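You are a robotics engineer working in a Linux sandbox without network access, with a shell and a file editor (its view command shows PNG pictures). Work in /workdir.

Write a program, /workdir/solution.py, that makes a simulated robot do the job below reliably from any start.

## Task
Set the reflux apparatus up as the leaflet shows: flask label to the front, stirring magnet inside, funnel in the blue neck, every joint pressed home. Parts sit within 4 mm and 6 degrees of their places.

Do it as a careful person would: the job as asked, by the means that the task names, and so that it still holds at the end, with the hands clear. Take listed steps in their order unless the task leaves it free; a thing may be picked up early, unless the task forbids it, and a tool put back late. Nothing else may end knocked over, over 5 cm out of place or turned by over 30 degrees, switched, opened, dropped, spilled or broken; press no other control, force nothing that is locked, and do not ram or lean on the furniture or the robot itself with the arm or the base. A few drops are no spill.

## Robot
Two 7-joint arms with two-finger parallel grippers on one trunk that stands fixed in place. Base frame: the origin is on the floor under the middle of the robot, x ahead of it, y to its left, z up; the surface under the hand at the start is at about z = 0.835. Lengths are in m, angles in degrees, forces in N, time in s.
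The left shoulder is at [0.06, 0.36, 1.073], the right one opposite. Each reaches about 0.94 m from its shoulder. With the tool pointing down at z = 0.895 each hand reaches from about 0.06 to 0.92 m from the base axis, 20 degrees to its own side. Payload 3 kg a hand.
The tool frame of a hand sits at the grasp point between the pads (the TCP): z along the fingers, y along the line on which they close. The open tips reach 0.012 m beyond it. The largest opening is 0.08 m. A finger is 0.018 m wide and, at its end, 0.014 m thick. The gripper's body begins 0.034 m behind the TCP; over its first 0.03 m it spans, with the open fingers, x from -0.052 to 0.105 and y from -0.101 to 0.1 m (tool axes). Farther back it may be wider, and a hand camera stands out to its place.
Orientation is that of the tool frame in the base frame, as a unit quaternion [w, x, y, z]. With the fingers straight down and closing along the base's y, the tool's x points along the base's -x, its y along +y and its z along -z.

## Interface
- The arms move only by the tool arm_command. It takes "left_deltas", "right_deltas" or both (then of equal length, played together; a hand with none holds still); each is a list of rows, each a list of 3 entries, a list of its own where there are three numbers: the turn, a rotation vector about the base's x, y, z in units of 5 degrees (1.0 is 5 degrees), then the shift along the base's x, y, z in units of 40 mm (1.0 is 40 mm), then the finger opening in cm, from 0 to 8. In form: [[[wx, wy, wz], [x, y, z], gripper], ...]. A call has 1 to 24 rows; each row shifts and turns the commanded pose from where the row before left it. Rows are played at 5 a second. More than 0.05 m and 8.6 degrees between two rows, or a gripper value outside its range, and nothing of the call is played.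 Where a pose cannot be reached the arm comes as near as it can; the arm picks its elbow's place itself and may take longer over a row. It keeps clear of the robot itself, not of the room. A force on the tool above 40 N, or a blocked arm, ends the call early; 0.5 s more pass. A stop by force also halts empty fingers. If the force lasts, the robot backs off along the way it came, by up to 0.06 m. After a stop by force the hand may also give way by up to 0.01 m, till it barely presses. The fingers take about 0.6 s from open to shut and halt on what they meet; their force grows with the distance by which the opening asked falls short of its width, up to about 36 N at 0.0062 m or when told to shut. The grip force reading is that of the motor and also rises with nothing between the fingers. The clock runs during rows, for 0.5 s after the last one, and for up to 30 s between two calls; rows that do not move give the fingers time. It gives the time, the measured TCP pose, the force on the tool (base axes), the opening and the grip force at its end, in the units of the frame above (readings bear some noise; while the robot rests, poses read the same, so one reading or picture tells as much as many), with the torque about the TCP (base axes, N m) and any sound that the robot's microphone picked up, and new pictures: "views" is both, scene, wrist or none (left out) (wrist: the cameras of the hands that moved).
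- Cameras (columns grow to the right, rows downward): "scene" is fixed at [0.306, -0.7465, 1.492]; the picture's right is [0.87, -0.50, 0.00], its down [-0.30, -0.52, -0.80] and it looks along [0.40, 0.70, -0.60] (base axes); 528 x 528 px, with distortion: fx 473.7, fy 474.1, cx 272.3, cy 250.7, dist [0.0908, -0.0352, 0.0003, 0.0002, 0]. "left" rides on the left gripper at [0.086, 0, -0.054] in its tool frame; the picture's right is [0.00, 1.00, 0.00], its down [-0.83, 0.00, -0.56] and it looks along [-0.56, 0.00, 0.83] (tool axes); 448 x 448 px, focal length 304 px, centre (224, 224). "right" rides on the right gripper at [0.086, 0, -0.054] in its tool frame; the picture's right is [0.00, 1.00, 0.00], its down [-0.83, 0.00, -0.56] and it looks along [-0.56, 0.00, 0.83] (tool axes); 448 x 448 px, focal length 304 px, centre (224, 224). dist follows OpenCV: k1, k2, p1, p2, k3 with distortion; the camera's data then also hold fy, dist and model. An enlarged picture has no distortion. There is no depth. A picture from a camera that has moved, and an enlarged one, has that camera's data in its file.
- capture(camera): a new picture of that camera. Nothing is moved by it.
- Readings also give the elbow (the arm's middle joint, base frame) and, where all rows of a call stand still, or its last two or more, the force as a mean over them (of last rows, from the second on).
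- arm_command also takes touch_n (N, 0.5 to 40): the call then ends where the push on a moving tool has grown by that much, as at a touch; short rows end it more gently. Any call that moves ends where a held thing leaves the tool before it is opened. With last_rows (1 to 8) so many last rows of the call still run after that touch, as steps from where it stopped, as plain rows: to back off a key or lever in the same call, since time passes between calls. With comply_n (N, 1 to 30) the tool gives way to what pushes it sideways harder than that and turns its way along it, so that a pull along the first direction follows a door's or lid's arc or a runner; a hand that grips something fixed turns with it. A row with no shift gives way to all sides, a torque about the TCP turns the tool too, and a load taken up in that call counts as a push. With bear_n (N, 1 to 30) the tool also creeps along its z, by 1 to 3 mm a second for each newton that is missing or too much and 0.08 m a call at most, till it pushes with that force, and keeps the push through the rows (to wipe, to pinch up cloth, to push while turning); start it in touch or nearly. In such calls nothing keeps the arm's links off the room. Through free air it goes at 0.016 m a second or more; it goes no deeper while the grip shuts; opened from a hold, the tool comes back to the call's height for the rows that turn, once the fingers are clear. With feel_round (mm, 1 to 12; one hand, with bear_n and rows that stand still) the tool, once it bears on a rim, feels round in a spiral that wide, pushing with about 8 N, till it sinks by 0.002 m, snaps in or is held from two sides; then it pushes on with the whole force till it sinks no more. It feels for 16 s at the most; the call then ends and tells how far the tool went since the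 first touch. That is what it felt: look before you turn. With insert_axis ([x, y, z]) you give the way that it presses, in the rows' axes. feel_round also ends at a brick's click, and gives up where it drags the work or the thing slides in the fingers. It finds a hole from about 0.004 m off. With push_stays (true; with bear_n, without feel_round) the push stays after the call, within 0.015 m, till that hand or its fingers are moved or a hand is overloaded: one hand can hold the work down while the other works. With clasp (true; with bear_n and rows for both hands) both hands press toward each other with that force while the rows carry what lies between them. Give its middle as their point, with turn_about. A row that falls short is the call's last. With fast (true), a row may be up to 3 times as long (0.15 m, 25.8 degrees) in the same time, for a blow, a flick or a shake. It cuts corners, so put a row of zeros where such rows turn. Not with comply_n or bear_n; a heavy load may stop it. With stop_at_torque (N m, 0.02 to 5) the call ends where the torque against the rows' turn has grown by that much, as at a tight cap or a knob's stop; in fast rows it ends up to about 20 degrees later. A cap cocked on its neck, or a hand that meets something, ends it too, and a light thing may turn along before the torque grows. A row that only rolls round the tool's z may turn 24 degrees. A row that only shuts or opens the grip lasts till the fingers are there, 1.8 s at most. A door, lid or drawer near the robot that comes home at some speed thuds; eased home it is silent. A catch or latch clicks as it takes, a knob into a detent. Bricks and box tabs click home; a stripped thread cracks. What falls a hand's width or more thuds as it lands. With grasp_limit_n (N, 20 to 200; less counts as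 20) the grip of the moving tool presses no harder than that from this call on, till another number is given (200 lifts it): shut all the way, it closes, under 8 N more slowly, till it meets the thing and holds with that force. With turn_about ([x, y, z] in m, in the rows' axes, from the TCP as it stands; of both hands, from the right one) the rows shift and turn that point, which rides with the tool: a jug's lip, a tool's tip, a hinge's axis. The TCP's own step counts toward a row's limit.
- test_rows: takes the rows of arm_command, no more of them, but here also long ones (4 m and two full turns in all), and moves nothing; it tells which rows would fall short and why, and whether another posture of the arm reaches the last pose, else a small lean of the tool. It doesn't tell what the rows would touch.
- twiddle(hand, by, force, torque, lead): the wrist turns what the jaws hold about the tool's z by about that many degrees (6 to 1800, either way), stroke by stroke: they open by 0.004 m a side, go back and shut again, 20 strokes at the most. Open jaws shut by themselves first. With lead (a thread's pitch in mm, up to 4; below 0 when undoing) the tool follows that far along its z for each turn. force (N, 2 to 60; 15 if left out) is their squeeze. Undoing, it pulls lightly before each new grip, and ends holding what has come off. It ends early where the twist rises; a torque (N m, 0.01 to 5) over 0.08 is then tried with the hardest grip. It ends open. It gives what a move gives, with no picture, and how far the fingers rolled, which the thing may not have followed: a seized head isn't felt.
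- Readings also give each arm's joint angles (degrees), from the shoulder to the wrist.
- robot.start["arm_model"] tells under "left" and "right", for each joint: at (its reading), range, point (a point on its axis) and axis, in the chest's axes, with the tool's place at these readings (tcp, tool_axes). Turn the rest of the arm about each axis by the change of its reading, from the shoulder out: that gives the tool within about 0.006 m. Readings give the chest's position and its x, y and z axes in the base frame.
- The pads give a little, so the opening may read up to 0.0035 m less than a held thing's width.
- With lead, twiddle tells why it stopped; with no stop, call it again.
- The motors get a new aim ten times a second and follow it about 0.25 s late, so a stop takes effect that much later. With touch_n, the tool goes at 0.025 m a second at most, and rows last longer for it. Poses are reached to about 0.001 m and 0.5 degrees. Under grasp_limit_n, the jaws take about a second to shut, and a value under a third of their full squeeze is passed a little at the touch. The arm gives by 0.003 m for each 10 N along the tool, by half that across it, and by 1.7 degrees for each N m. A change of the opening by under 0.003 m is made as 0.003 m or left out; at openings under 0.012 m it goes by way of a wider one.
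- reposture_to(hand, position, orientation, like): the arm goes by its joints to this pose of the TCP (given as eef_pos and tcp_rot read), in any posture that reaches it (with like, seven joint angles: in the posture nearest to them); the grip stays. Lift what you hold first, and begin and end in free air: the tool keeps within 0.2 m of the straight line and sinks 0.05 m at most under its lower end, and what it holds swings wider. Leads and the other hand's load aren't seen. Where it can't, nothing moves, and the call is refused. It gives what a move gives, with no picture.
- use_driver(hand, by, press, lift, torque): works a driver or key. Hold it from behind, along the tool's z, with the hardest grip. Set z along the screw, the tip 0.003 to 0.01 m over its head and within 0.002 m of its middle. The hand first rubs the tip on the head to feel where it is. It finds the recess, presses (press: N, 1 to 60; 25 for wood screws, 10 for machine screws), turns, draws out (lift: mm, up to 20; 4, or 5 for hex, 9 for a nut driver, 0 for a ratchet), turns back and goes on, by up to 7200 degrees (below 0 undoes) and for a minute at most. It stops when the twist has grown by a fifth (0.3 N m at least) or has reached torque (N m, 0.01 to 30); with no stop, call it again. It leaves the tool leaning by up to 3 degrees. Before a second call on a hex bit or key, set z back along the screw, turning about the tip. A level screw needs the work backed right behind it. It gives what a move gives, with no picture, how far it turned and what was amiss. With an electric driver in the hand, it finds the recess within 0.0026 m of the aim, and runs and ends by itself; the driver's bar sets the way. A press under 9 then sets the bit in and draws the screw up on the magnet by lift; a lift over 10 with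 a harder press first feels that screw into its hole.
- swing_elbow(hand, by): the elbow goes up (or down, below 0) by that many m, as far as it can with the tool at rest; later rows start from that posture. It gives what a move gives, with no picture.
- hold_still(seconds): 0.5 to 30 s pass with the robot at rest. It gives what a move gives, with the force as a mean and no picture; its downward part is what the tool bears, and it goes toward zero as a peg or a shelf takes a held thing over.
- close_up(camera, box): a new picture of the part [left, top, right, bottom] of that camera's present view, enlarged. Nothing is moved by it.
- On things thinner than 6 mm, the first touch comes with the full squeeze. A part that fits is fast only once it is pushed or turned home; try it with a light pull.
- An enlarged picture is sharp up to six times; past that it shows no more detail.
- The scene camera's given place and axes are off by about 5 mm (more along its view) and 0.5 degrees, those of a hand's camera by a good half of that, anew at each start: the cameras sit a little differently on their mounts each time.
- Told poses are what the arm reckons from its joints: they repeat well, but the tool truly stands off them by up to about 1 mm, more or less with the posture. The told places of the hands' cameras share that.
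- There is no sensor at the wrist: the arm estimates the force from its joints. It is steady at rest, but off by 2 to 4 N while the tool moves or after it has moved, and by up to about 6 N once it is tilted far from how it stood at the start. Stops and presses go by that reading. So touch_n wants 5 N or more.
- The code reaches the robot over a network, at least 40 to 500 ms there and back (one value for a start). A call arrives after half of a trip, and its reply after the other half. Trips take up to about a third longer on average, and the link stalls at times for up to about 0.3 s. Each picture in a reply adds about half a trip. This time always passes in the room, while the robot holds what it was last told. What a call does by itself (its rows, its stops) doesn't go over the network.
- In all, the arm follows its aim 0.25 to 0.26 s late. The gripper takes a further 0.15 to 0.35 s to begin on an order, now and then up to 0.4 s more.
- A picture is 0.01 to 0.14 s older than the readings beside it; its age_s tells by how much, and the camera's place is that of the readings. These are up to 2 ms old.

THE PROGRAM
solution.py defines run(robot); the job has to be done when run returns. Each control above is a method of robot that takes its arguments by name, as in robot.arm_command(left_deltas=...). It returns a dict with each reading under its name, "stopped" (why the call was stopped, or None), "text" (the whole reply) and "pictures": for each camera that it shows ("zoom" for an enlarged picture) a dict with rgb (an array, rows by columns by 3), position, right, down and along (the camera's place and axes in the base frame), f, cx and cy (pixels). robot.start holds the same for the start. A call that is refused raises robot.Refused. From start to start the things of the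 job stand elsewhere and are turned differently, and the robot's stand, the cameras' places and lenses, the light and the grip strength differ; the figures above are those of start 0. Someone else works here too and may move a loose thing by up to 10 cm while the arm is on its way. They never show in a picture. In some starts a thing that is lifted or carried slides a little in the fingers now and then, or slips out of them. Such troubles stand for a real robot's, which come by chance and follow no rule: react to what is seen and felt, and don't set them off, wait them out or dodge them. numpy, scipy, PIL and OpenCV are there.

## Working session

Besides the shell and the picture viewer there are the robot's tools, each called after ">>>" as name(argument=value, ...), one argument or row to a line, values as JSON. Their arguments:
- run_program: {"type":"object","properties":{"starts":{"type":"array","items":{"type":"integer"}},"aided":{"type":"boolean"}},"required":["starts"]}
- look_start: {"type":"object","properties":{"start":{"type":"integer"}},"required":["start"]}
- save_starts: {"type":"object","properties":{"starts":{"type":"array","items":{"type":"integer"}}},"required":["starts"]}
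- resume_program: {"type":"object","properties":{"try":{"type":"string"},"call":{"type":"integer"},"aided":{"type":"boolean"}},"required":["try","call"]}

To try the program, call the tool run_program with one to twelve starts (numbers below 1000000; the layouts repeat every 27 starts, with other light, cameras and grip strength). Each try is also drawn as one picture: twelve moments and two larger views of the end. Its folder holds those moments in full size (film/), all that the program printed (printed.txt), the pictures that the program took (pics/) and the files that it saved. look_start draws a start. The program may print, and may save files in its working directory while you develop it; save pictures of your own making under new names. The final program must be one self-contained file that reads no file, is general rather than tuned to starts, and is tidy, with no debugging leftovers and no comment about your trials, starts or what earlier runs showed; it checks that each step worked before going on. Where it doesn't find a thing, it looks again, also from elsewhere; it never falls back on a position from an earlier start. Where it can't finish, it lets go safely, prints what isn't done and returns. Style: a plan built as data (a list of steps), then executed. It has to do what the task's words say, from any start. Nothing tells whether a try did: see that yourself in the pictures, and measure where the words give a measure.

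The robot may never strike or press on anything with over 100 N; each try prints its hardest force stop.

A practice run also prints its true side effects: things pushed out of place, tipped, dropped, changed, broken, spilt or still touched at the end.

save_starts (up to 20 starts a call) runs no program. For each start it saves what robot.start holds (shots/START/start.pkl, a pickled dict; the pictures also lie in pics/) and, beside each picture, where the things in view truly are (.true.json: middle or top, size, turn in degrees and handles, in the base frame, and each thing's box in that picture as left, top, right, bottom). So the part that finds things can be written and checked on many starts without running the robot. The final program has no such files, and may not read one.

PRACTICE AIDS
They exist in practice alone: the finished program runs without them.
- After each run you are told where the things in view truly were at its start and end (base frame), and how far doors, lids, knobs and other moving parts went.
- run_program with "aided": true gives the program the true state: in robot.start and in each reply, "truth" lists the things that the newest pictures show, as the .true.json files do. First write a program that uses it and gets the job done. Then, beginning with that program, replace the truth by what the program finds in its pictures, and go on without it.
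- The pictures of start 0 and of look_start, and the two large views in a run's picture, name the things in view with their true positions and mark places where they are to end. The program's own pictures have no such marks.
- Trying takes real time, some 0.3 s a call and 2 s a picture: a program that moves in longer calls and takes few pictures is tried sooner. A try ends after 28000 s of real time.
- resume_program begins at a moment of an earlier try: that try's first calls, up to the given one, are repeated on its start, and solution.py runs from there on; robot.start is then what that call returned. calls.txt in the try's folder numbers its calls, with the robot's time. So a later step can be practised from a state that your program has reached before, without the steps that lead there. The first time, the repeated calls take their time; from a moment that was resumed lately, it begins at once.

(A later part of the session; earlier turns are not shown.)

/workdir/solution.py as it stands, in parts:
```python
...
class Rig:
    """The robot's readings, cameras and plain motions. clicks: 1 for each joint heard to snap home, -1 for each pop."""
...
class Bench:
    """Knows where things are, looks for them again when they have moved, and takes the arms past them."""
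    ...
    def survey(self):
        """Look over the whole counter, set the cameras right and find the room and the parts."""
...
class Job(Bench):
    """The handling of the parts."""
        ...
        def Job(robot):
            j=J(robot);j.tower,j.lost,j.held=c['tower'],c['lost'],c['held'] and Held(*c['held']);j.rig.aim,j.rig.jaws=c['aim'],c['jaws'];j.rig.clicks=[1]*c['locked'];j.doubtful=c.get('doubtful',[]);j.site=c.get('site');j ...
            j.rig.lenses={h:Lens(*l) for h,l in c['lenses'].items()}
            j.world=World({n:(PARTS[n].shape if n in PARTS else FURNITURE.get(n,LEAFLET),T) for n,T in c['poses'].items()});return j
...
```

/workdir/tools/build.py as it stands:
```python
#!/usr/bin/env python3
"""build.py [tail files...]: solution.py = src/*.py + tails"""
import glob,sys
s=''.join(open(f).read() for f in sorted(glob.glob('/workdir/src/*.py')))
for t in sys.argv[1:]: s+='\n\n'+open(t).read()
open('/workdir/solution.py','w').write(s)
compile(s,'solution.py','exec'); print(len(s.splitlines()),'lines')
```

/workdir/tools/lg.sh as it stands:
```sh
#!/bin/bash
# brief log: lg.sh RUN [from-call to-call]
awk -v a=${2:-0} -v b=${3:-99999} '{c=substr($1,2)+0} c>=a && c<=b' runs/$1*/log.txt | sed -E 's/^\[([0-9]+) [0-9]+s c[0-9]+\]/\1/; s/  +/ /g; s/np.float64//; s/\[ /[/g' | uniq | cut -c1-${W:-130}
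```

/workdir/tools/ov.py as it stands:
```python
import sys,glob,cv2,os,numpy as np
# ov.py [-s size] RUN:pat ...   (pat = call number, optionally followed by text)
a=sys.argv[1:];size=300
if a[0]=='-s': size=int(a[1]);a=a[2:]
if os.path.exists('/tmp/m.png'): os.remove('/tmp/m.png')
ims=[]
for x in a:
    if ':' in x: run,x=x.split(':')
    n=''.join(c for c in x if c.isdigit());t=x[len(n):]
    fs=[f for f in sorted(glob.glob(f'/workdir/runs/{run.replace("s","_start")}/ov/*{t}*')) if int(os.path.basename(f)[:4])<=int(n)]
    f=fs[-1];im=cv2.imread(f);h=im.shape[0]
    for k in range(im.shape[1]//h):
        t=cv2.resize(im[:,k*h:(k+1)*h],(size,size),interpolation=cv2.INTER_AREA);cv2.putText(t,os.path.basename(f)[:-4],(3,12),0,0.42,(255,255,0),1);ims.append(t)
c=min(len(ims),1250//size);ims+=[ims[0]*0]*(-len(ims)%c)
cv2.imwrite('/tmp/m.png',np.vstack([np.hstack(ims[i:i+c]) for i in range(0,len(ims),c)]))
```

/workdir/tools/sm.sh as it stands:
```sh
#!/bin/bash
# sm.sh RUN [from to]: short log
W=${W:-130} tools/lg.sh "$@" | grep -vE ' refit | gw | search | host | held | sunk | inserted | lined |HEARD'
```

View /tmp/m.png

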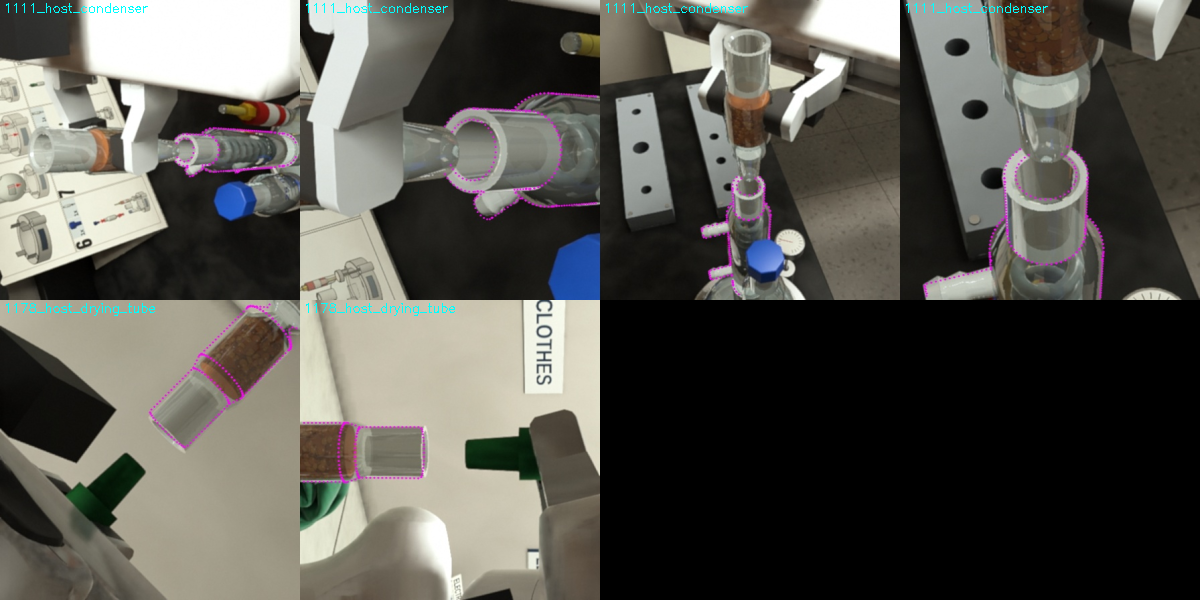

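```bash
cd /workdir && cat src/f_world* src/h_rig*; cat tools/dry.py
```

```text
# ---------------------------------------------------------------- the world and collisions

def clusters(points, count):
    """Points in groups of equal size, each led by its most central one, and the groups' radii."""
    groups = [points]
    while len(groups) < count:
        groups = [half for group in groups
                  for half in np.array_split(group[np.argsort(group[:, np.ptp(group, axis=0).argmax()])], 2)]
    groups = [group[np.argsort(np.linalg.norm(group - group.mean(0), axis=1))] for group in groups]
    groups = np.array([np.resize(group, (len(groups[0]), 3)) for group in groups])
    return groups, np.linalg.norm(groups - groups[:, :1], axis=2).max(1)


def hand_clusters():
    """Points on the shut fingers and on the rest of the gripper: groups, radii, margins and how they open."""
    finger, whole = hand_shape(2, False).skin(0.007), hand_shape(0).skin(0.014)
    finger, reach = clusters(finger[finger[:, 1] > 0] - EY * MM, 8)
    body, radii = clusters(whole[whole[:, 2] < -33.5 * MM], 32)
    size = max(finger.shape[1], body.shape[1])
    groups = np.array([np.resize(group, (size, 3)) for group in [*finger, *(finger * (1, -1, 1)), *body]])
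    return groups, np.r_[reach, reach, radii], np.repeat([0, 0, 6 * MM], [8, 8, 32]), np.repeat([0.5, -0.5, 0], [8, 8, 32])


HAND_POINTS, HAND_RADII, HAND_MARGINS, HAND_SPREAD = hand_clusters()


class Balls:
    """A shape made of balls, in the base frame."""

    def __init__(self, centres, radii):
        self.centres, self.radii = centres, radii
        self.bounds = (centres - radii[:, None]).min(0), (centres + radii[:, None]).max(0)
        self.middle, self.extent = np.mean(self.bounds, 0), np.linalg.norm(self.bounds[1] - self.bounds[0]) / 2

    def distance(self, points):
        squares = dot(points, points)[:, None] - 2 * points @ self.centres.T + dot(self.centres, self.centres)
        return (np.sqrt(np.maximum(squares, 0)) - self.radii).min(1)

    def cast(self, origin, rays):
        along = rays @ (self.centres - origin).T
        inside = self.radii ** 2 - dot(self.centres - origin, self.centres - origin) + along ** 2
        return np.where((inside > 0) & (along > 0), along - np.sqrt(abs(inside)), 9.0).min(1), None


class World:
    """What is known of the room: each thing's shape and pose."""

    def __init__(self, things=()):
        self.things = dict(things)

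    def put(self, name, T):
        self.things[name] = (PARTS[name].shape, T)

    def pose(self, name):
        return self.things[name][1]

    def skin(self, name):
        return apply(self.pose(name), self.things[name][0].skin(0.008))

    def without(self, *names):
        return World({name: thing for name, thing in self.things.items() if name not in names})

    def only(self, *names):
        return World({name: self.things[name] for name in names})

    def plus(self, name, T):
        return World({**self.things, name: (PARTS[name].shape, T)})

    def joined(self, things):
        return World({**self.things, **things})

    def clearance(self, points, radii=0.0, cap=0.03):
        """The least gap between the things and each set of balls; the last axis but one runs over a set."""
        flat = points.reshape(-1, 3)
        radii = np.broadcast_to(radii, points.shape[:-1]).ravel()
        gap = np.full(len(flat), cap)
        if len(flat) == 0:
            return np.zeros(points.shape[:-2])
        columns, reach = np.ascontiguousarray(flat.T), radii.max() + cap
        for shape, T in self.things.values():
            middle, half = apply(T, shape.middle), abs(T[:3, :3]) @ (shape.bounds[1] - shape.middle) + reach
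            near = np.flatnonzero(abs(columns[2] - middle[2]) < half[2])
            for k in (1, 0):
                near = near[abs(columns[k, near] - middle[k]) < half[k]]
            if len(near):
                gap[near] = np.minimum(gap[near], shape.distance(apply(inverse(T), flat[near])) - radii[near])
        return gap.reshape(points.shape[:-1]).min(-1)

    def misfit(self, name, T):
        """How far a pose is from resting on something: 0 if it just touches, 0.1 for each 4 mm afloat or sunk."""
        gap = self.without(name).clearance(apply(T, PARTS[name].shape.skin(0.005)))
        return max(abs(float(gap)) - 2 * MM, 0) * 25

    def hand_gap(self, tools, openings, cap=0.02):
        """How far the gripper stays from the things at each pose; its body is given 6 mm more than the fingers."""
        openings = np.broadcast_to(openings, len(tools))
        if len(tools) > 400:
            return np.concatenate([self.hand_gap(tools[k:k + 400], openings[k:k + 400], cap) for k in range(0, len(tools), 400)])
        spread = (openings[:, None] * HAND_SPREAD)[..., None] * EY
        heads = apply(tools, HAND_POINTS[:, 0] + spread)[:, :, None]
        rough = self.clearance(heads, (HAND_RADII + HAND_MARGINS)[:, None], cap)
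        gap = np.minimum((rough + HAND_RADII + (rough >= cap)).min(1, initial=cap), cap)
        n, k = np.nonzero((rough < gap[:, None]) & (gap[:, None] > -5 * MM))
        np.minimum.at(gap, n, self.clearance(apply(tools[n], HAND_POINTS[k] + spread[n, k, None]), HAND_MARGINS[k, None], cap))
        return gap


# ---------------------------------------------------------------- the robot

OPEN = 0.08
YIELD = 0.2 * MM
FINGER_BOXES = ([10, 290, 160, 440], [288, 290, 438, 440])


class Trouble(Exception):
    """Something did not go as planned; the step may be tried again."""


class NoWay(Trouble):
    """An arm cannot get to a pose; nothing has been touched."""


class Hemmed(Trouble):
    """The fingers cannot get at a part."""


class Replan(Trouble):
    """A closer look has shown that the move has to be planned anew."""

    def __str__(self):
        return "the plan no longer fits"


class Rig:
    """The robot's readings, cameras and plain motions. clicks: 1 for each joint heard to snap home, -1 for each pop."""

    def __init__(self, robot):
        self.robot, self.readings = robot, dict(robot.start)
        self.arms = {hand: Arm(robot.start, hand) for hand in HANDS}
        self.lenses = {hand: Lens() for hand in HANDS}
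        self.aim = {hand: self.tool(hand) for hand in HANDS}
        self.jaws = {hand: OPEN for hand in HANDS}
        self.clicks = []

    def call(self, control, **arguments):
        try:
            reply = getattr(self.robot, control)(**arguments)
        except self.robot.Refused as refusal:
            raise NoWay(f"{control} was refused ({refusal})") from refusal
        self.readings.update(reply)
        self.clicks += [1 if sound == "snap" else -1 for sound in re.findall("snap|pop", str(reply.get("heard")))]
        return reply

    def tool(self, hand):
        w, x, y, z = self.readings[hand + "_tcp_rot"]
        return frame(Rotation.from_quat([x, y, z, w]).as_matrix(), self.readings[hand + "_eef_pos"])

    def joints(self, hand):
        return np.array(self.readings[hand + "_joint angles"], float)

    def width(self, hand):
        return self.readings[hand + "_grip_width"]

    def force(self, hand):
        return np.array(self.readings[hand + "_ft_force"], float)

    def body(self, hand):
        """One arm and its hand as things to keep clear of."""
        return {hand + " arm": (Balls(*self.arms[hand].balls(self.joints(hand))), np.eye(4)),
                hand + " hand": (hand_shape(2 * round(self.width(hand) / MM / 2)), self.tool(hand))}

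    def move(self, hand, goal, step=0.02, rest=0, gently=0.0, **options):
        """Move the tool in a straight line, by so far in a row, and then rest for some rows. Gives the last reply.

        gently: how much of the way's end to take in very short rows.
        """
        start = self.aim[hand]
        distance, angle = separation(start, goal)
        slow = min(gently / (distance + 1e-9), 0.9)
        counts = int(max(1, np.ceil(distance / step), np.ceil(angle / (200 * step)))), int(np.ceil(slow * distance / (1.5 * MM)))
        spin = np.degrees(rotvec(goal[:3, :3] @ start[:3, :3].T)) / 5
        shift = (goal[:3, 3] - start[:3, 3]) / 0.04
        rows = [[(spin * share / count).tolist(), (shift * share / count).tolist(), self.jaws[hand] * 100]
                for share, count in zip((1 - slow, slow), counts) for _ in range(count)] + self.still(hand) * rest
        for first in range(0, len(rows), 24):
            reply = self.call("arm_command", **{hand + "_deltas": rows[first:first + 24]}, **options)
            if reply["stopped"]:
                self.aim[hand] = self.tool(hand)
                return reply
        self.aim[hand] = goal
        return reply

    def still(self, hand):
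        return [[[0, 0, 0], [0, 0, 0], self.jaws[hand] * 100]]

    def grip(self, hand, opening, **options):
        """Open or shut the fingers and give their opening."""
        self.jaws[hand] = float(np.clip(opening, 0, OPEN))
        self.call("arm_command", **{hand + "_deltas": self.still(hand) * 4}, **options)
        return self.width(hand)

    def sink(self, hand, goal, point):
        """Go down to a pose in short steps, each of which sets right how far a point of the tool has strayed.

        Gives the force that the tool bears idle.
        """
        lead, forces = np.zeros(3), []
        for height in np.multiply((8, 4, 0, 3, 0, 3, 0), MM):
            step = shifted(goal, height * EZ)
            self.move(hand, shifted(step, lead), 0.006, rest=1)
            forces.append(self.force(hand))
            error = (apply(step, point) - apply(self.tool(hand), point)) * (1, 1, 0)
            if height == 0 and np.linalg.norm(error) < 0.5 * MM:
                break
            lead = np.clip(lead + 0.8 * error, -3 * MM, 3 * MM)
        return np.mean(forces, 0)

    def feel(self, hand):
        """Let a held part that bears on a rim feel round for the opening."""
        self.call("arm_command", **{hand + "_deltas": self.still(hand) * 3}, bear_n=7, feel_round=3, insert_axis=[0, 0, -1])
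        self.aim[hand] = self.tool(hand)

    def give_way(self, hand, wanted, drop, **options):
        """Go down by so much, and a little sideways toward where the tool bears the wanted force."""
        aside = np.clip(YIELD * (self.force(hand) - wanted), -MM, MM) * (1, 1, 0)
        return self.move(hand, shifted(self.aim[hand], aside - drop * EZ), 0.006, rest=2, **options)

    def relax(self, hand, pose):
        """Take the push off the tool: aim at a pose, but at the height where the tool is."""
        self.move(hand, shifted(pose, (self.tool(hand)[2, 3] - pose[2, 3]) * EZ), 0.004, rest=1)

    def travel(self, hand, path, goal):
        """Follow a path of postures by the joints, in legs that keep close to it, and end at the goal."""
        arm, at = self.arms[hand], 0
        while at < len(path) - 1:
            to = at + 1
            while to < len(path) - 1 and self.straight(arm, path[at:to + 2]):
                to += 1
            pose = goal if to == len(path) - 1 else arm.pose(path[to])
            reply = self.call("reposture_to", hand=hand, position=pose[:3, 3].tolist(), like=path[to].tolist(),
                              orientation=np.roll(Rotation.from_matrix(pose[:3, :3]).as_quat(), 1).tolist())
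            self.aim[hand] = self.tool(hand) if reply["stopped"] else pose
            if reply["stopped"]:
                raise Trouble(f"the {hand} arm was stopped on its way ({reply['stopped']})")
            at = to

    @staticmethod
    def straight(arm, path):
        """Whether turning the joints evenly from the first posture to the last stays near the ones between."""
        span = path[-1] - path[0]
        even = path[0] + np.clip((path - path[0]) @ span / (span @ span + 1e-9), 0, 1)[:, None] * span
        corners = np.array([(0, 0, 0.05), (0.1, 0.1, -0.06), (0.1, -0.1, -0.06)])
        stray = np.linalg.norm(apply(arm.pose(even), corners) - apply(arm.pose(path), corners), axis=-1)
        return abs(span).max() < 60 and stray.max() < 7 * MM

    def look(self, hand, centre=None, radius=0.0, box=None):
        """A view from a hand's camera: the whole picture, or a close-up of a box or of a ball in the room."""
        if centre is not None:
            x, y, depth = apply(inverse(self.tool(hand) @ MOUNT), centre)
            half = int(np.clip(304 * radius / max(depth, 0.02), 38, 224))
            u, v = np.clip(np.array([x, y]) * 304 / max(depth, 0.02) + 224, half, 448 - half).astype(int).tolist()
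            box = [u - half, v - half, u + half, v + half] if half < 200 else None
        if box:
            picture = self.call("close_up", camera=hand, box=box)["pictures"]["zoom"]
        else:
            picture = self.call("capture", camera=hand)["pictures"][hand]
        fingers = hand_shape(round(self.width(hand) / MM), False), self.tool(hand)
        return View(picture, self.tool(hand)[:3, 3], self.lenses[hand], [fingers, *self.body(OTHER[hand]).values()])

    def calibrate(self, views, close_ups):
        """Find how the hands' cameras truly sit, and set the given views (hand, view) right."""
        for hand in HANDS:
            self.lenses[hand].tcp = find_tcp([view for side, view in views if side == hand], close_ups[hand], self.width(hand))
        for hand, R in find_turns(views, self.lenses).items():
            self.lenses[hand].turn = R
        for hand, view in views:
            view.pose = self.lenses[hand].pose(view.told_axes, view.tcp)
# dry.py [-q] CASE... : kinematic dry run. CASE = gN (ground truth 0-11), rN (random), or runs/…/ck.pkl
__name__='x'
exec(open('/workdir/tools/det.py').read())
import traceback
FAST='-f' in sys.argv
def hd(h): return '%s%.0f/%.1f%s'%(h.hand[0],angle_between(h.tool[:3,2],-EZ),h.cost,'S' if h.key and h.key[0] else '')
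class _R:
    class Refused(Exception): pass
    start=pickle.load(open('/workdir/shots/0/start.pkl','rb'))
OUT=[]
def say(*a): OUT.append(' '.join(map(str,a)))
class FakeRig(Rig):
    fake=0.02
    def setq(self,hand,q):
        T=self.arms[hand].pose(q);self.readings[hand+'_joint angles']=q;self.readings[hand+'_eef_pos']=T[:3,3];self.readings[hand+'_tcp_rot']=np.roll(Rotation.from_matrix(T[:3,:3]).as_quat(),1)
    def move(self,hand,goal,step=.02,rest=0,gently=0,**k):
        a=self.aim[hand];d,an=separation(a,goal);q=self.joints(hand);bad=False
        for s in np.linspace(0,1,2+int(d/.04+an/15))[1:]:
            q,st=self.arms[hand].follow(q,blend(a,goal,s));bad|=not np.isfinite(st)
        if bad: say('!limit')
        self.setq(hand,q);self.aim[hand]=goal;return {'stopped':None}
    def grip(self,hand,opening,**k):
        self.jaws[hand]=float(np.clip(opening,0,OPEN));self.readings[hand+'_grip_width']=self.fake if k else self.jaws[hand];return self.width(hand)
    def travel(self,hand,path,goal): self.setq(hand,path[-1]);self.aim[hand]=self.tool(hand)
    def look(self,*a,**k): return None
class Dry(Job):
    def confirm(self,*a,**k): return []
    def fit_held(self,v): return 1
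    def find_lost(self): self.lost=set()
    def observe(self,name,stations,mouth):
        for tool,q in stations: self.barred.append(q);self.go(OTHER[self.held.hand],tool,q);self.barred.pop()
        self.seen=True;return True
    def line_up(self,name):
        if not self.held: self.fetch(name)
        if FAST: 
            ways=self.ways_to(seat_in(self.world,name),PARTS[name].dip+GATE)
            if ways: self.go(self.held.hand,shifted(ways[0].tool,ways[0].rise*EZ),ways[0].q);say('>'+hd(ways[0]));return ways[0]
        self.seen=False;h=super().line_up(name);say('>'+hd(h)+('' if self.seen else ' !BLIND'));return h
    def take(self,name,hold): self.rig.fake=hold.width-2*MM;say('take',name[:4],hd(hold));super().take(name,hold)
    def put_down(self,*a): say('put');super().put_down(*a)
    def nudge(self,name,s): say('nudge',name[:4],'%.1f'%s.worth,'%.0fmm%.0fd'%tuple(np.multiply(separation(s.tools[0],s.tools[-1]),(1e3,1))));super().nudge(name,s)
    def drag(self,name,s):
        self.rig.fake=.02
        if s: say('drag%s%.0f'%(s.hand[0],angle_between(s.tools[0][:3,2],-EZ)),'%.0fmm%.0fd'%tuple(np.multiply(separation(s.tools[0],s.tools[-1]),(1e3,1))))
        super().drag(name,s)
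    def insert(self,hold): self.rig.move(hold.hand,hold.tool);self.rig.clicks+=[1]*(self.held.name not in UNLOCKED);return np.zeros(3)
changed_share=lambda a,b:1
def _ti(self,*a): Exception.__init__(self,*a);say('!'+type(self).__name__,str(self)[:44])
Trouble.__init__=_ti
def random_world(seed):
    rng=np.random.default_rng(seed);room=np.array([.625+rng.choice([-.05,0,0,.05]),-.29-rng.choice([0,0,.05,.1,.15,.2]),TABLE])
    W=World({n:(sh,frame(p=room)) for n,sh in FURNITURE.items()})
    W.things['leaflet']=(LEAFLET,frame(turn(EZ,rng.uniform(-7,7)),room+(rng.uniform(.34,.41),rng.uniform(.04,.18),0)))
    small=(-.06,.24,-.12,.38)
    box={'block':(-.016,.32,.23,.49),'flask':(.015,.12,.4,.52),'dial':(-.04,.28,.2,.69),'funnel':(-.05,.15,-.04,.2),'condenser':(-.06,.23,-.12,.36)}
    W.put('thermometer',frame(p=room+(.151,.591,.003)))
    for n in ('block','flask','sleeve','magnet','funnel','condenser','dial','drying tube','adaptor','stopper','bung'):
        P=PARTS[n];x0,x1,y0,y1=box.get(n,small);stand=rng.random()
        if n in('stopper','bung','adaptor') and rng.random()<.15: x1=.3
        for _ in range(999):
            R=turn(EZ,rng.uniform(0,360));xy=np.array([rng.uniform(x0,x1),rng.uniform(y0,y1)]);z=0
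            if n=='block' and rng.random()<.7: xy=np.array([rng.uniform(0,.19),rng.uniform(.23,.32)])
            if n=='block' or (n=='flask' and stand<.3): pass
            elif n=='sleeve' and stand<.9: xy=np.array([rng.uniform(-.013,.013),rng.uniform(-.09,-.01)]);z=.028
            elif n=='magnet':
                R=R@turn(EY,90);xy=np.array([0,-.099]) if stand<.65 else np.array([rng.uniform(-.011,.011),rng.uniform(-.12,.035)]);z=.028
                if stand<.65: R=turn(EY,90)
            elif n=='funnel' and stand<.4: W.put(n,frame(turn(EZ,180),room+(.11,.08,.0125)));break
            elif n=='condenser' and stand<.12: pass
            else: R=R@turn(EY,P.lying[0])@turn(EZ,rng.uniform(0,360) if n=='flask' else rng.choice([90,-90])+180*(n=='x'))
            T=frame(R,room+(*xy,0)-(R@(P.shape.middle*EZ))*(1,1,0));sk=apply(T,P.shape.skin(.004));T=shifted(T,(TABLE+z-sk[:,2].min())*EZ);sk=apply(T,P.shape.skin(.004))
            if W.without('counter',*['racks']*(z>0)).clearance(sk)>.001 and on_counter(W,apply(T,P.shape.middle),.02): W.put(n,T);break
        else: return random_world(seed+10000)
    return W
def case(c):
    j=Dry(_R());j.rig.__class__=FakeRig;k=1
    for h in HANDS:
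        q,s=j.rig.arms[h].postures(PARK[h][None],1);j.rig.setq(h,q[0,0]);j.rig.aim[h]=PARK[h]
    if c[0]=='g':
        W,G=gtworld(int(c[1:]))
        for n,T in G.items(): W.put(n,T)
    elif c[0]=='r' and c[1].isdigit(): W=random_world(int(c[1:]))
    else:
        d=pickle.load(open(glob.glob('/workdir/runs/'+c)[0],'rb'));k=d['k'];j.tower=d['tower'];j.rig.clicks=[1]*sum(n not in UNLOCKED for n in j.tower)
        W=World({n:(PARTS[n].shape if n in PARTS else FURNITURE.get(n,LEAFLET),T) for n,T in d['poses'].items()})
    j.world=W;return j,k
def dry(c):
    j,k=case(c);del OUT[:];t0=time.time();res='OK'
    for step in PLAN[k:]:
        say('|');last=len(OUT)
        pickle.dump(dict(k=PLAN.index(step),tower=j.tower,poses={n:T for n,(s,T) in j.world.things.items()}),open('/workdir/runs/dry/%s_%d.pkl'%(c.replace('/','_'),PLAN.index(step)),'wb'))
        try: tr=j.attempt(step._replace(tries=min(step.tries,3)))
        except Exception: tr=True;say(traceback.format_exc()[-900:])
        if tr: res='FAIL at %s'%step.part;break
        if len(OUT)==last+2 and not any('!' in o for o in OUT[last:]): OUT[last:]=[OUT[last][5:]+OUT[last+1]]
    print(c,res,'%.0fs'%(time.time()-t0),' '.join(OUT),flush=True)
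os.makedirs('/workdir/runs/dry',exist_ok=True)
if sys.argv[0].endswith('dry.py'):
    for c in sys.argv[1:]:
        if c[0]!='-': dry(c)
```

```bash
cd /workdir && tools/sm.sh 035_start30 | tail -32 | cut -c1-150; echo ======; tools/sm.sh 035_start31 | tail -22 | cut -c1-150
```

```text
270 take dial left tilt23 cost1.05 key(True, 114, 0) open12
283 !! Trouble the dial is not where it was
296 take dial left tilt2 cost0.43 key(False, 33, 0) open52
341 STEP stirring magnet into the flask
341 !! Hemmed the fingers cannot get at the magnet
443 take magnet right tilt0 cost1.01 key(False, 17, 0) open30
481 changed 0.000
588 STEP adaptor into the red neck
588 take adaptor right tilt15 cost1.35 key(True, 63, 0) open67
601 put_down adaptor [660.6 91.6 846.1]
614 take adaptor left tilt15 cost0.31 key(False, 73, 0) open41
679 pressed [1] locked 2 [] tip-seat [0.2 0. -0.6] 0.5d
682 STEP sleeve onto the adaptor
682 take sleeve right tilt0 cost0.26 key(False, 46, 0) open40
682 !! NoWay the left hand finds no free way
682 take sleeve right tilt0 cost0.26 key(False, 46, 0) open40
682 !! NoWay the left hand finds no free way
682 take sleeve right tilt0 cost0.27 key(False, 46, 0) open40
682 !! NoWay the left hand finds no free way
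682 take sleeve right tilt0 cost0.27 key(False, 46, 0) open40
682 !! NoWay the left hand finds no free way
682 take sleeve right tilt0 cost0.28 key(False, 46, 0) open40
682 !! NoWay the left hand finds no free way
682 take sleeve right tilt0 cost0.28 key(False, 46, 0) open40
682 !! NoWay the left hand finds no free way
682 take sleeve right tilt45 cost0.76 key(False, 62, 0) open40
682 !! NoWay the left hand finds no free way
682 take sleeve right tilt45 cost0.76 key(False, 62, 0) open40
682 !! NoWay the left hand finds no free way
682 !! Not done, because the left hand finds no free way: sleeve onto the adaptor; stem thermometer through the sleeve; funnel int
682 !! NoWay the left hand finds no free way
691 END real 3180s open 0 rss 304
======
849 take funnel right tilt30 cost0.39 key(False, 115, (105.0)) open40
902 STOP arm_command stopped in row 3 ( TOUCH {'right': [-2.0, 0.4, 0.8]}
910 pressed [1] locked 5 [] tip-seat [-0.2 0.5 0.4] 0.1d
913 STEP stopper into the funnel
913 take stopper left tilt50 cost0.44 key(True, 58, 0) open33
931 !! Trouble the fingers missed the stopper
956 nudge stopper right 2.00 5 30.0mm 15.0d
969 !! Trouble the stopper is not where it was
995 take condenser right tilt5 cost0.43 key(False, 171, (75.0)) open40
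1013 put_down condenser [835.2 -393.8 850.3]
1024 take bung left tilt2 cost0.25 key(False, 117, 0) open41
1045 put_down bung [656.7 89.7 845.9]
1049 STOP arm_command stopped in row 10 TOUCH {'left': [0.8, 0.6, 1.3]}
1053 !! Hemmed the fingers cannot get at the stopper
1074 !! Hemmed the fingers cannot get at the stopper
1086 !! Hemmed the fingers cannot get at the stopper
1098 !! Hemmed the fingers cannot get at the stopper
1110 !! Hemmed the fingers cannot get at the stopper
1123 !! Hemmed the fingers cannot get at the stopper
1135 !! Hemmed the fingers cannot get at the stopper
1135 !! Not done, because the fingers cannot get at the stopper: stopper into the funnel; condenser into the middle neck; drying t
1140 END real 3932s open 0 rss 287
```

```bash
cd /workdir && W=170 tools/lg.sh 035_start31 913 1075 | grep -v ' gw '; python3 tools/ov.py -s 250 035s31:926refit 035s31:929refit 035s31:931refit 035s31:964refit 035s31:969refit 035s31:1053refit
```

```text
913 STEP stopper into the funnel
913 take stopper left tilt50 cost0.44 key(True, 58, 0) open33
924 refit stopper q0.61 1.6mm 12.7d err[-5 -3 12]
927 refit stopper q0.55 2.6mm 5.0d err[-4 -2 9]
929 refit stopper q0.30 2.8mm 18.0d err[-2 -3 10]
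929 refit stopper q0.32 3.3mm 16.8d err[-1 -4 10]
931 !! Trouble the fingers missed the stopper
956 search stopper 3 q0.77 m0.70 [642. -174.1 847.4] [-0.82 0.57 -0.01] -129 err[0 -1 0]
956 nudge stopper right 2.00 5 30.0mm 15.0d
962 refit stopper q0.85 0.4mm 0.7d err[0 -1 0]
969 refit stopper q0.10 5.3mm 6.2d err[-7 1 -6]
969 refit stopper q0.19 17.3mm 11.8d err[4 -7 -6]
969 !! Trouble the stopper is not where it was
981 search stopper 3 q0.48 m0.37 [622.3 -164.7 863.6] [0.25 0.2 -0.95] -26 err[-4 -4 11]
995 search stopper 6 q0.72 m0.59 [625.9 -161.8 852.9] [0. 0.01 -1. ] 14 err[0 -1 0]
995 take condenser right tilt5 cost0.43 key(False, 171, (75.0)) open40
1006 refit condenser q0.85 0.6mm 0.3d err[1 0 1]
1006 refit condenser q0.51 0.6mm 0.6d err[0 0 1]
1006 refit condenser q0.85 2.7mm 17.4d err[0 0 1]
1006 refit condenser q0.85 1.7mm 11.6d err[0 0 1]
1006 refit condenser q0.85 0.8mm 5.8d err[0 0 1]
1006 refit condenser q0.85 1.0mm 5.8d err[1 0 1]
1006 refit condenser q0.85 2.2mm 11.6d err[0 0 2]
1006 refit condenser q0.87 3.8mm 17.5d err[1 0 2]
1008 refit condenser q0.89 0.2mm 0.2d err[1 0 1]
1008 refit condenser q0.56 0.4mm 0.4d err[0 0 1]
1008 refit condenser q0.88 2.8mm 17.8d err[1 0 1]
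1008 refit condenser q0.88 1.8mm 11.9d err[1 0 1]
1008 refit condenser q0.88 0.9mm 6.0d err[1 0 1]
1008 refit condenser q0.89 0.9mm 5.9d err[1 0 1]
1008 refit condenser q0.89 2.0mm 11.9d err[1 0 1]
1008 refit condenser q0.89 3.1mm 17.7d err[1 0 2]
1010 refit condenser q0.93 0.2mm 0.2d err[1 0 1]
1010 refit condenser q0.65 2.8mm 0.7d err[-2 1 1]
1010 refit condenser q0.81 0.6mm 1.7d err[0 0 4]
1010 refit condenser q0.93 1.7mm 11.4d err[0 0 1]
1010 refit condenser q0.93 0.8mm 5.5d err[1 0 1]
1010 refit condenser q0.94 0.9mm 5.7d err[1 0 1]
1010 refit condenser q0.94 1.9mm 11.4d err[1 0 1]
1010 refit condenser q0.87 0.4mm 1.7d err[1 1 -2]
1013 held condenser q0.86 tip [0.3 -0.1 -1.7] 1.9d w19.4 err[1 -1 0]
1013 put_down condenser [835.2 -393.8 850.3]
1024 refit condenser q0.89 0.2mm 0.8d err[0 1 1]
1024 refit condenser q0.56 0.2mm 0.7d err[0 1 1]
1024 refit condenser q0.89 2.7mm 17.7d err[0 1 1]
1024 refit condenser q0.88 1.7mm 11.7d err[0 1 1]
1024 refit condenser q0.89 0.8mm 5.8d err[0 1 1]
1024 refit condenser q0.89 1.1mm 6.0d err[0 1 1]
1024 refit condenser q0.88 2.8mm 12.4d err[0 0 2]
1024 refit condenser q0.87 4.2mm 18.2d err[0 0 2]
1024 take bung left tilt2 cost0.25 key(False, 117, 0) open41
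1038 refit bung q0.90 2.3mm 1.6d err[0 0 0]
1041 refit bung q0.89 0.2mm 0.1d err[0 0 0]
1043 refit bung q0.82 0.9mm 0.8d err[1 0 0]
1045 put_down bung [656.7 89.7 845.9]
1049 STOP arm_command stopped in row 10 TOUCH {'left': [0.8, 0.6, 1.3]}
1053 refit bung q0.86 1.9mm 1.3d err[1 0 0]
1053 !! Hemmed the fingers cannot get at the stopper
1074 search stopper 3 q0.73 m0.60 [625.9 -161.7 853. ] [0.01 -0. -1. ] -27 err[0 -1 0]
1074 !! Hemmed the fingers cannot get at the stopper
```

View /tmp/m.png

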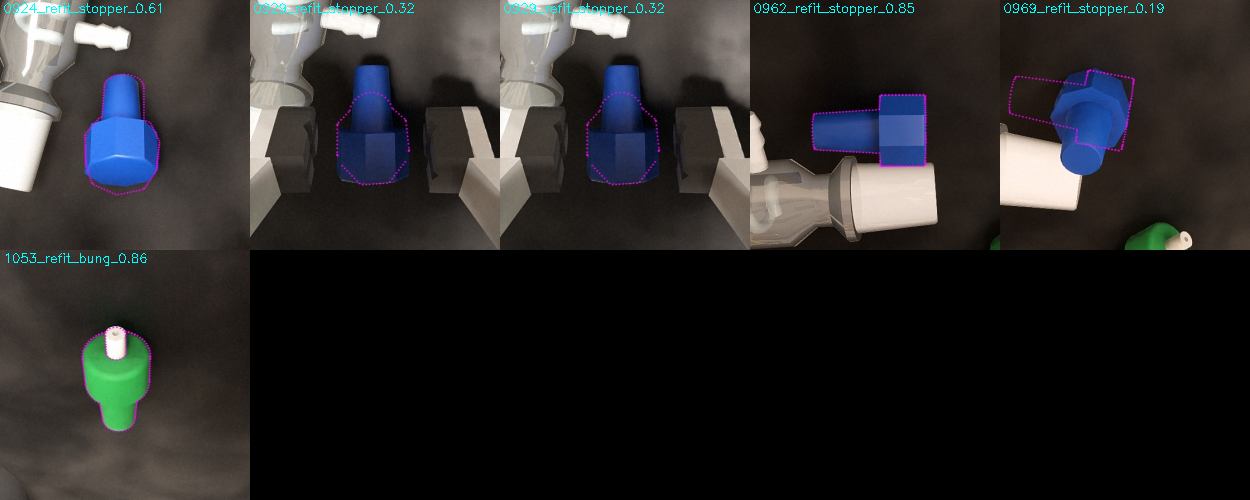

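```bash
cd /workdir && W=150 tools/lg.sh 035_start31 | grep -E 'search stopper|search magnet' | head; echo ====; W=150 tools/lg.sh 035_start34 0 140 | grep search; W=150 tools/lg.sh 035_start34 | grep -E 'magnet' | head -20; echo ====; tools/sm.sh 035_start35 | tail -45
```

```text
39 search stopper 14 q0.59 m0.52 [637. -182.6 857.3] [-0.21 -0.42 -0.88] -18 err[-6 5 12]
39 search magnet 14 q0.80 m0.66 [615.8 -377. 869.7] [0.98 -0.17 -0. ] -98 err[0 0 2]
73 search stopper 3 q0.48 m0.43 [637.4 -190.9 857.7] [-0.28 0.36 -0.89] -18 err[-6 -3 13]
399 search magnet 3 q0.83 m0.63 [625.2 -348.4 868.7] [0.99 -0.13 0. ] 84 err[0 0 1]
522 search magnet 14 q0.39 m0.03 [639.8 -451.7 868.1] [0.4 -0.29 -0.87] 35 err[-116 -423 17]
956 search stopper 3 q0.77 m0.70 [642. -174.1 847.4] [-0.82 0.57 -0.01] -129 err[0 -1 0]
981 search stopper 3 q0.48 m0.37 [622.3 -164.7 863.6] [0.25 0.2 -0.95] -26 err[-4 -4 11]
995 search stopper 6 q0.72 m0.59 [625.9 -161.8 852.9] [0. 0.01 -1. ] 14 err[0 -1 0]
1074 search stopper 3 q0.73 m0.60 [625.9 -161.7 853. ] [0.01 -0. -1. ] -27 err[0 -1 0]
1086 search stopper 3 q0.72 m0.58 [625.8 -161.6 853.2] [-0. 0. -1.] -27 err[0 -1 0]
====
39 search block 14 q0.76 m0.76 [744.3 -30. 863. ] [-0. 0. 1.] 180 err[1 0 -1] yaw-0
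39 search flask 14 q0.74 m0.52 [697.7 139.5 884.3] [0.9 -0.43 -0.04] 64 err[1 0 0]
39 search drying tube 14 q0.70 m0.65 [684.2 -400.3 846.4] [0.13 -0.99 0. ] -173 err[0 0 -1]
39 search thermometer 14 q0.77 m0.60 [775.1 301.1 926. ] [0.02 0.02 1. ] 172 err[-1 0 1]
39 search bung 14 q0.77 m0.70 [603.9 -77. 845.2] [-0.67 -0.7 0.23] -21 err[0 0 0]
39 search stopper 14 q0.81 m0.71 [781.5 -225.4 845.6] [0.42 0.85 0.3 ] -171 err[0 0 1]
39 search sleeve 14 q0.78 m0.66 [621.3 -332.9 871.3] [-0. -0. 1.] -133 err[0 0 -1]
39 search condenser 14 q0.77 m0.70 [875.3 -190.9 850.5] [0.02 -1. 0. ] -179 err[18 -1 2]
39 search funnel 14 q0.87 m0.77 [739.1 -135.7 849.6] [0.96 -0.3 0. ] 73 err[0 0 0]
39 search adaptor 14 q0.94 m0.79 [624.8 -118.2 845.6] [-0.07 1. -0.01] 6 err[0 0 1]
39 search dial 14 q0.88 m0.80 [897.1 123.4 851.8] [-0.89 -0.45 -0.03] -76 err[-1 -1 0]
39 search magnet 14 q0.94 m0.83 [844.6 -232.4 844.6] [1. -0.01 0.03] -92 err[220 158 -23]
57 search thermometer 3 q0.72 m0.62 [775.7 300.9 926.3] [0.02 0.01 1. ] -129 err[0 0 1]
79 search magnet 3 q0.70 m0.61 [843.3 -167.4 846.5] [0.98 -0.06 0.18] -104 err[218 223 -22]
39 search magnet 14 q0.94 m0.83 [844.6 -232.4 844.6] [1. -0.01 0.03] -92 err[220 158 -23]
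79 search magnet 3 q0.70 m0.61 [843.3 -167.4 846.5] [0.98 -0.06 0.18] -104 err[218 223 -22]
284 STEP stirring magnet into the flask
284 nudge magnet right 1.73 4 30.0mm 0.0d
296 refit magnet q0.50 2.9mm 9.5d err[218 225 -22]
296 refit magnet q0.81 39.1mm 3.7d err[204 225 -58]
302 refit magnet q0.03 1.6mm 5.0d err[174 226 -22]
302 refit magnet q0.15 18.8mm 5.9d err[161 217 -13]
302 !! Trouble the magnet is not where it was
314 search magnet 3 q0.83 m0.71 [842.5 -166.6 840.1] [-1. -0.1 0. ] 94 err[218 223 -28]
314 nudge magnet right 1.73 4 30.0mm 0.0d
319 refit magnet q0.50 1.9mm 2.7d err[218 225 -28]
319 refit magnet q0.55 2.8mm 11.5d err[220 225 -28]
420 nudge magnet right 0.10 6 7.7mm 45.0d
425 refit magnet q0.02 1.0mm 0.0d 
425 refit magnet q0.08 8.7mm 8.4d 
425 !! Trouble the magnet is not where it was
438 search magnet 3 q0.88 m0.75 [794.5 -66.3 839.3] [1. 0.07 0. ] 94 
507 !! Not done, because the fingers cannot get at the stopper: stirring magnet into the flask; adaptor into the red neck; sleeve onto the adaptor; st
====
0 STEP find the parts
58 STEP set the heating block up
58 goal [685.2 29.8 835.2] ['drying tube']
58 take drying tube right tilt15 cost0.82 key(False, 85, 0) open40
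78 put_down drying tube [705.7 -460.2 847.2]
89 drag right 2.45 96.2mm 61.7d
105 STEP flask into the block, label to the front
105 take flask left tilt0 cost0.11 key(False, 0, (240.0)) open50
161 pressed [1] locked 1 [] tip-seat [0.3 -0.7 -0.2] 0.3d
164 STEP dial thermometer into the block's well
164 take dial left tilt17 cost0.27 key(False, 27, 0) open52
235 STEP stirring magnet into the flask
235 take magnet right tilt0 cost1.03 key(False, 17, 0) open30
292 changed 0.138
295 STEP adaptor into the red neck
295 nudge adaptor right 0.15 3 10.0mm 15.0d
312 nudge adaptor right 0.08 2 10.0mm 0.0d
322 nudge adaptor right 0.09 2 10.0mm 0.0d
335 !! Hemmed the fingers cannot get at the adaptor
347 !! Hemmed the fingers cannot get at the adaptor
362 !! Hemmed the fingers cannot get at the adaptor
375 !! Hemmed the fingers cannot get at the adaptor
388 !! Hemmed the fingers cannot get at the adaptor
401 !! Hemmed the fingers cannot get at the adaptor
414 !! Hemmed the fingers cannot get at the adaptor
427 !! Hemmed the fingers cannot get at the adaptor
427 !! Not done, because the fingers cannot get at the adaptor: adaptor into the red neck; sleeve onto the adaptor; stem thermomet
432 END real 3254s open 0 rss 285
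```

```bash
cd /workdir && cat tools/det.py; ls tools; ls shots | tr '\n' ' '; ls runs | tr '\n' ' ' | cut -c1-1500; df -h . | tail -1
```

```text
exec(open('/workdir/tools/dev.py').read())
TN={'block':'heating block','flask':'three-neck flask','condenser':'coil condenser','funnel':'dropping funnel','drying tube':'drying tube','thermometer':'stem thermometer','bung':'vented bung','stopper':'funnel stopper','sleeve':'rubber sleeve','adaptor':'thermometer adaptor','dial':'dial thermometer','magnet':'stirring magnet'}
def sviews(s):
    D=load(s);V=[]
    for v in D:
        if v['tag']=='survey':
            w=calview(s,v); w.screens=[(hand_shape(80,False),w.pose@inverse(MOUNT))]; V.append(w)
    return D,V
def gtworld(s,V=None):
    W=World();p=f'/tmp/room{s}.pkl'
    if not os.path.exists(p):
        V=V or sviews(s)[1];S=Search(V,W);r=S.racks().pose
        for n,sh in FURNITURE.items(): W.things[n]=(sh,r)
        pickle.dump((r,S.leaflet().pose),open(p,'wb'))
    r,l=pickle.load(open(p,'rb'))
    for n,sh in FURNITURE.items(): W.things[n]=(sh,r)
    W.things['leaflet']=(LEAFLET,l)
    return W,pickle.load(open(f'/workdir/tools/gt{s}.pkl','rb'))
def perr(n,P,G):
    part=PARTS[n];ends=np.array(part.shape.bounds)*EZ
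    e=np.linalg.norm(apply(P,ends)-apply(G,ends),axis=1).max()*1e3
    if n=='magnet': e=min(e,np.linalg.norm(apply(P,ends[::-1])-apply(G,ends),axis=1).max()*1e3)
    r=abs(wrap(angle_about(G[:3,2],G[:3,0],P[:3,0]),part.period)) if part.period else 0
    return e,r
def detect(s,only=None):
    D,V=sviews(s);W,G=gtworld(s,V);t0=time.time();out='%d'%s
    S=Search(V,W)
    for n in PARTS:
        t1=time.time()
        if only and n not in only: W.put(n,G[n]);S.explain(n);continue
        if n=='block': f,m=S.block()
        else: f,m=S.part(n)
        if m>0: W.put(n,f.pose);S.explain(n)
        e,r=perr(n,f.pose,G[n])
        out+=' %s%s q%.2f m%.2f e%.1f%s %.0fs;'%('!!' if e>4 or (r>15 and PARTS[n].period==360) else '',n[:4],f.quality,m,e,' r%.0f'%r if r>3 else '',time.time()-t1)
    print(out,flush=True)
    pickle.dump({n:T for n,(sh,T) in W.things.items()},open(f'/tmp/world{s}.pkl','wb'))
    return W,V,S
if __name__=='__main__':
    for s in sys.argv[1:]:
        if s.isdigit(): W,V,S=detect(int(s),[n for n in PARTS if n[:4] in sys.argv])
base.py
build.py
cal.py
cal12.pkl
ck.py
dbg.py
det.py
dev.py
dry.py
ed.py
exp.py
gt.py
gt0.pkl
gt1.pkl
gt10.pkl
gt11.pkl
gt2.pkl
gt3.pkl
gt4.pkl
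gt5.pkl
gt6.pkl
gt7.pkl
gt8.pkl
gt9.pkl
held.py
hug.py
lg.sh
mont.py
ov.py
par.sh
picks.py
plan.py
sm.sh
tab.py
0 1 10 11 12 13 14 15 16 17 18 19 2 3 4 5 6 7 8 9 002_start0 003_start0 004_start0 005_start0 005_start16 005_start8 006_start0 007_start0 007_start1 007_start10 007_start11 007_start2 007_start3 007_start4 007_start5 007_start6 007_start7 007_start8 007_start9 008_start11 009_start11 010_start11 011_start11 012_start0 013_start0 014_start0 014_start5 015_start0 016_start0 017_start0 018_start11 018_start2 018_start5 018_start9 019_start0 019_start11 019_start2 019_start5 020_start11 021_start11 022_start11 023_start11 024_start11 025_start11 026_start0 027_start0 027_start11 027_start2 027_start9 028_start0 029_start0 030_start9 031_start9 032_start9 033_start11 034_start0 034_start11 034_start12 034_start2 034_start4 034_start8 035_start28 035_start30 035_start31 035_start32 035_start33 035_start34 035_start35 035_start36 035_start37 035_start38 035_start40 035_start41 dry 
/dev/vda        252G  5.7G   76G   7% /
```

```bash
cd /workdir && cat > exp/tail_survey.py <<'EOF'
import pickle
_TR={};_c=Rig.call
def _call(rig,control,**k):
    r=_c(rig,control,**k)
    for t in r.get('truth') or []: _TR[t['name']]=t
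    return r
Rig.call=_call
def _search(j,names,views,*a):
    pickle.dump(dict(names=names,args=a,truth=_TR,poses={n:T for n,(s,T) in j.world.things.items()},tower=j.tower,views=[(v.rgb,v.pose,v.f,v.centre,v.tcp,v.told_axes) for v in views]),open('search_39.pkl','wb'))
    raise SystemError
Bench.search=_search
def run(robot):
    try: Job(robot).survey()
    except SystemError: pass
EOF
cp solution.py /tmp/solution_035.py; rm -f resume.txt; python3 tools/build.py exp/tail_survey.py; cat tools/dev.py; ls runs/035_start31 | head -30; grep -c slipped runs/03[45]*/log.txt | tr '\n' ' '
```

```text
2868 lines
import sys,glob,pickle,os,time
sys.path.insert(0,'/workdir/tools')
_src=''.join(open(f).read() for f in sorted(glob.glob('/workdir/src/*.py')))
open('/tmp/lib_all.py','w').write(_src)
exec(compile(_src,'/tmp/lib_all.py','exec'))
from PIL import Image
np.set_printoptions(precision=3,suppress=True,linewidth=200)
def overlay(view,items,scale=1,others=()):
    im=cv2.resize(view.rgb,None,fx=scale,fy=scale,interpolation=cv2.INTER_CUBIC)
    for shape,T in items:
        d=np.linalg.norm(T[:3,3]-view.eye)
        p,u,n,a,b=visible_edges(shape,T,view,max(5*d/view.f/scale,0.0003),others)
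        for q in u: cv2.circle(im,(int((q[0]*scale-.5)*16),int((q[1]*scale-.5)*16)),12,(255,0,255),-1,cv2.LINE_AA,4)
    return im
def tile(ims,cols,out='/tmp/m.png',size=None):
    if size: ims=[cv2.resize(i,(size,int(size*i.shape[0]/i.shape[1])),interpolation=cv2.INTER_AREA) for i in ims]
    w=max(i.shape[1] for i in ims);h=max(i.shape[0] for i in ims)
    m=np.zeros((h*((len(ims)+cols-1)//cols),w*cols,3),np.uint8)
    for k,i in enumerate(ims): m[k//cols*h:k//cols*h+i.shape[0],k%cols*w:k%cols*w+i.shape[1]]=i
    Image.fromarray(m).save(out)
def load(s):
    return pickle.load(open(sorted(glob.glob(f'/workdir/runs/00[78]_start{s}/survey.pkl'))[-1],'rb'))
def truths(D):
    T={}
    for v in D:
        for t in v.get('truth') or []: T[t['name']]=t
    return T
_MOUNT=frame(np.array([[0,1,0],[-.8267,0,-.5626],[-.5626,0,.8267]]).T,[0.086,0,-0.054])
def calview(s,v,_C={}):
    if not _C: _C.update(pickle.load(open('/workdir/tools/cal12.pkl','rb')))
    c=_C[s];k=int(v['cam']=='left'); w=View(v);w.told=frame(w.told_axes,v['position'])
    R=w.told[:3,:3]@Rotation.from_rotvec(c['rot'][k]*1e-3).as_matrix()
    P=(w.told@inverse(_MOUNT))[:3,3]-c['off'][k]+(k-.5)*c['lr']*1e-3+[0,0,0.00075]
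    w.pose=frame(R,P-R@c['pc'][k]); return w
def unwrap(view,T,zr,rr,k=6):
    z=T[:3,2];mid=T[:3,3]+z*np.mean(zr)*MM;s=unit(np.cross(z,view.eye-mid))
    Z,Rr=np.meshgrid(np.arange(zr[0]*k,zr[1]*k)/k+.5/k,np.arange(-rr*k,rr*k)/k+.5/k)
    im=sample(view.rgb,view.project(T[:3,3]+Z[...,None]*MM*z+Rr[...,None]*MM*s)[0]).copy()
    for a in range(0,zr[1],5):
        x=int((a-zr[0])*k); cv2.line(im,(x,0),(x,8 if a%10 else 14),(255,255,0),1)
        if a%10==0:
            cv2.putText(im,str(a),(x+2,24),0,0.4,(255,255,0),1)
        for r in range(-(rr//5)*5,rr,5): im[int((r+rr)*k),min(x,im.shape[1]-1)]=(255,0,255); im[int((r+rr)*k)-1,min(x,im.shape[1]-1)]=(255,0,255)
    cv2.putText(im,'%.0f'%angle_between(z,view.eye-mid),(2,im.shape[0]-4),0,0.4,(0,255,255),1)
    return im
def edge_score(shape,cases,step=0.0015):
    tot=0;n=0
    for views,T in cases:
        e=EdgeProfiles(shape,T,views,T[:3,3],0.5*MM,step,())
        tot+=np.sqrt(e.raw[:,e.BINS]*e.strength[:,e.BINS]).sum();n+=len(e.raw)
    return tot/n
def tune(make,P,cases,keys=None,rounds=3,span=(1.5,0.6,0.3),step=0.0015,**kw):
    for r in range(rounds):
        sh=make(**P)
        F=[fit_pose(sh,T,views,**kw) for views,T in cases]
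        cases[:]=[(c[0],f.pose) for c,f in zip(cases,F)]
        print('q',np.array([f.quality for f in F]))
        for k in keys or P:
            ds=np.linspace(-span[r],span[r],7)
            sc=[edge_score(make(**{**P,k:P[k]+d}),cases,step) for d in ds]
            P[k]=round(float(P[k]+ds[int(np.argmax(sc))]),2)
        print(P,flush=True)
    return P
def upright(t):
    return frame(turn(EZ,t['yaw']-90),[t['centre'][0],t['centre'][1],t['foot_top_z'][0]])
def tri(views,px):
    A=np.zeros((3,3));b=np.zeros(3)
    for v,u in zip(views,px):
        d=v.rays(np.array(u,float));M=np.eye(3)-np.outer(d,d);A+=M;b+=M@v.eye
    return np.linalg.solve(A,b)
def rectify(view,z,x0,x1,y0,y1,res=0.001):
    Y,X=np.meshgrid(np.arange(y1,y0,-res)-res/2,np.arange(x1,x0,-res)-res/2)
    u,d=view.project(np.stack([X,Y,0*X+z],-1))
    im=sample(view.rgb,u).astype(float); im[(u<0).any(-1)|(u>view.size).any(-1)|(d<0)]=np.nan
    return im
def sample(image, pixels):
    """Bilinear values of an image at a two-dimensional array of pixel coordinates."""
    pixels = (pixels - 0.5).astype(np.float32)
    return cv2.remap(image, pixels[..., 0], pixels[..., 1], cv2.INTER_LINEAR, borderMode=cv2.BORDER_REPLICATE)


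def topdown(W,extra=(),k=750,label=''):
    im=np.full((int(.62*k),int(1.05*k),3),40,np.uint8);room=W.pose('racks')[:3,3]
    for sh,T,c in [(*W.things[n],None) for n in W.things if n not in('counter','shelf')]+[(*e,(255,0,255)) for e in extra]:
        P=apply(T,sh.skin(0.004 if sh.extent<.2 else .012))-room;P=P[np.argsort(P[:,2])]
        for p in P:
            cv2.circle(im,(int((.82-p[1])*k),int((.5-p[0])*k)),1,c or (int(min(255,80+p[2]*1800)),int(max(0,220-p[2]*900)),120),-1)
    cv2.line(im,(0,int((.5-COUNTER_FRONT)*k)),(2000,int((.5-COUNTER_FRONT)*k)),(255,255,255));cv2.putText(im,label,(5,20),0,.7,(255,255,255),2)
    return im
calls.txt
ck_0.pkl
ck_1140.pkl
ck_210.pkl
ck_273.pkl
ck_363.pkl
ck_522.pkl
ck_620.pkl
ck_708.pkl
ck_783.pkl
ck_86.pkl
ck_913.pkl
dump
film
film.png
log.txt
ov
pics
printed.txt
rec.pkl
search_1074.pkl
search_1086.pkl
search_1098.pkl
search_1110.pkl
search_1123.pkl
search_1135.pkl
search_39.pkl
search_399.pkl
search_522.pkl
search_55.pkl
runs/034_start0/log.txt:0 runs/034_start11/log.txt:0 runs/034_start12/log.txt:0 runs/034_start2/log.txt:0 runs/034_start4/log.txt:0 runs/034_start8/log.txt:0 runs/035_start28/log.txt:0 runs/035_start30/log.txt:0 runs/035_start31/log.txt:0 runs/035_start32/log.txt:0 runs/035_start33/log.txt:0 runs/035_start34/log.txt:0 runs/035_start35/log.txt:0 runs/035_start36/log.txt:0 runs/035_start37/log.txt:0 runs/035_start38/log.txt:0 runs/035_start40/log.txt:0 runs/035_start41/log.txt:0 
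```

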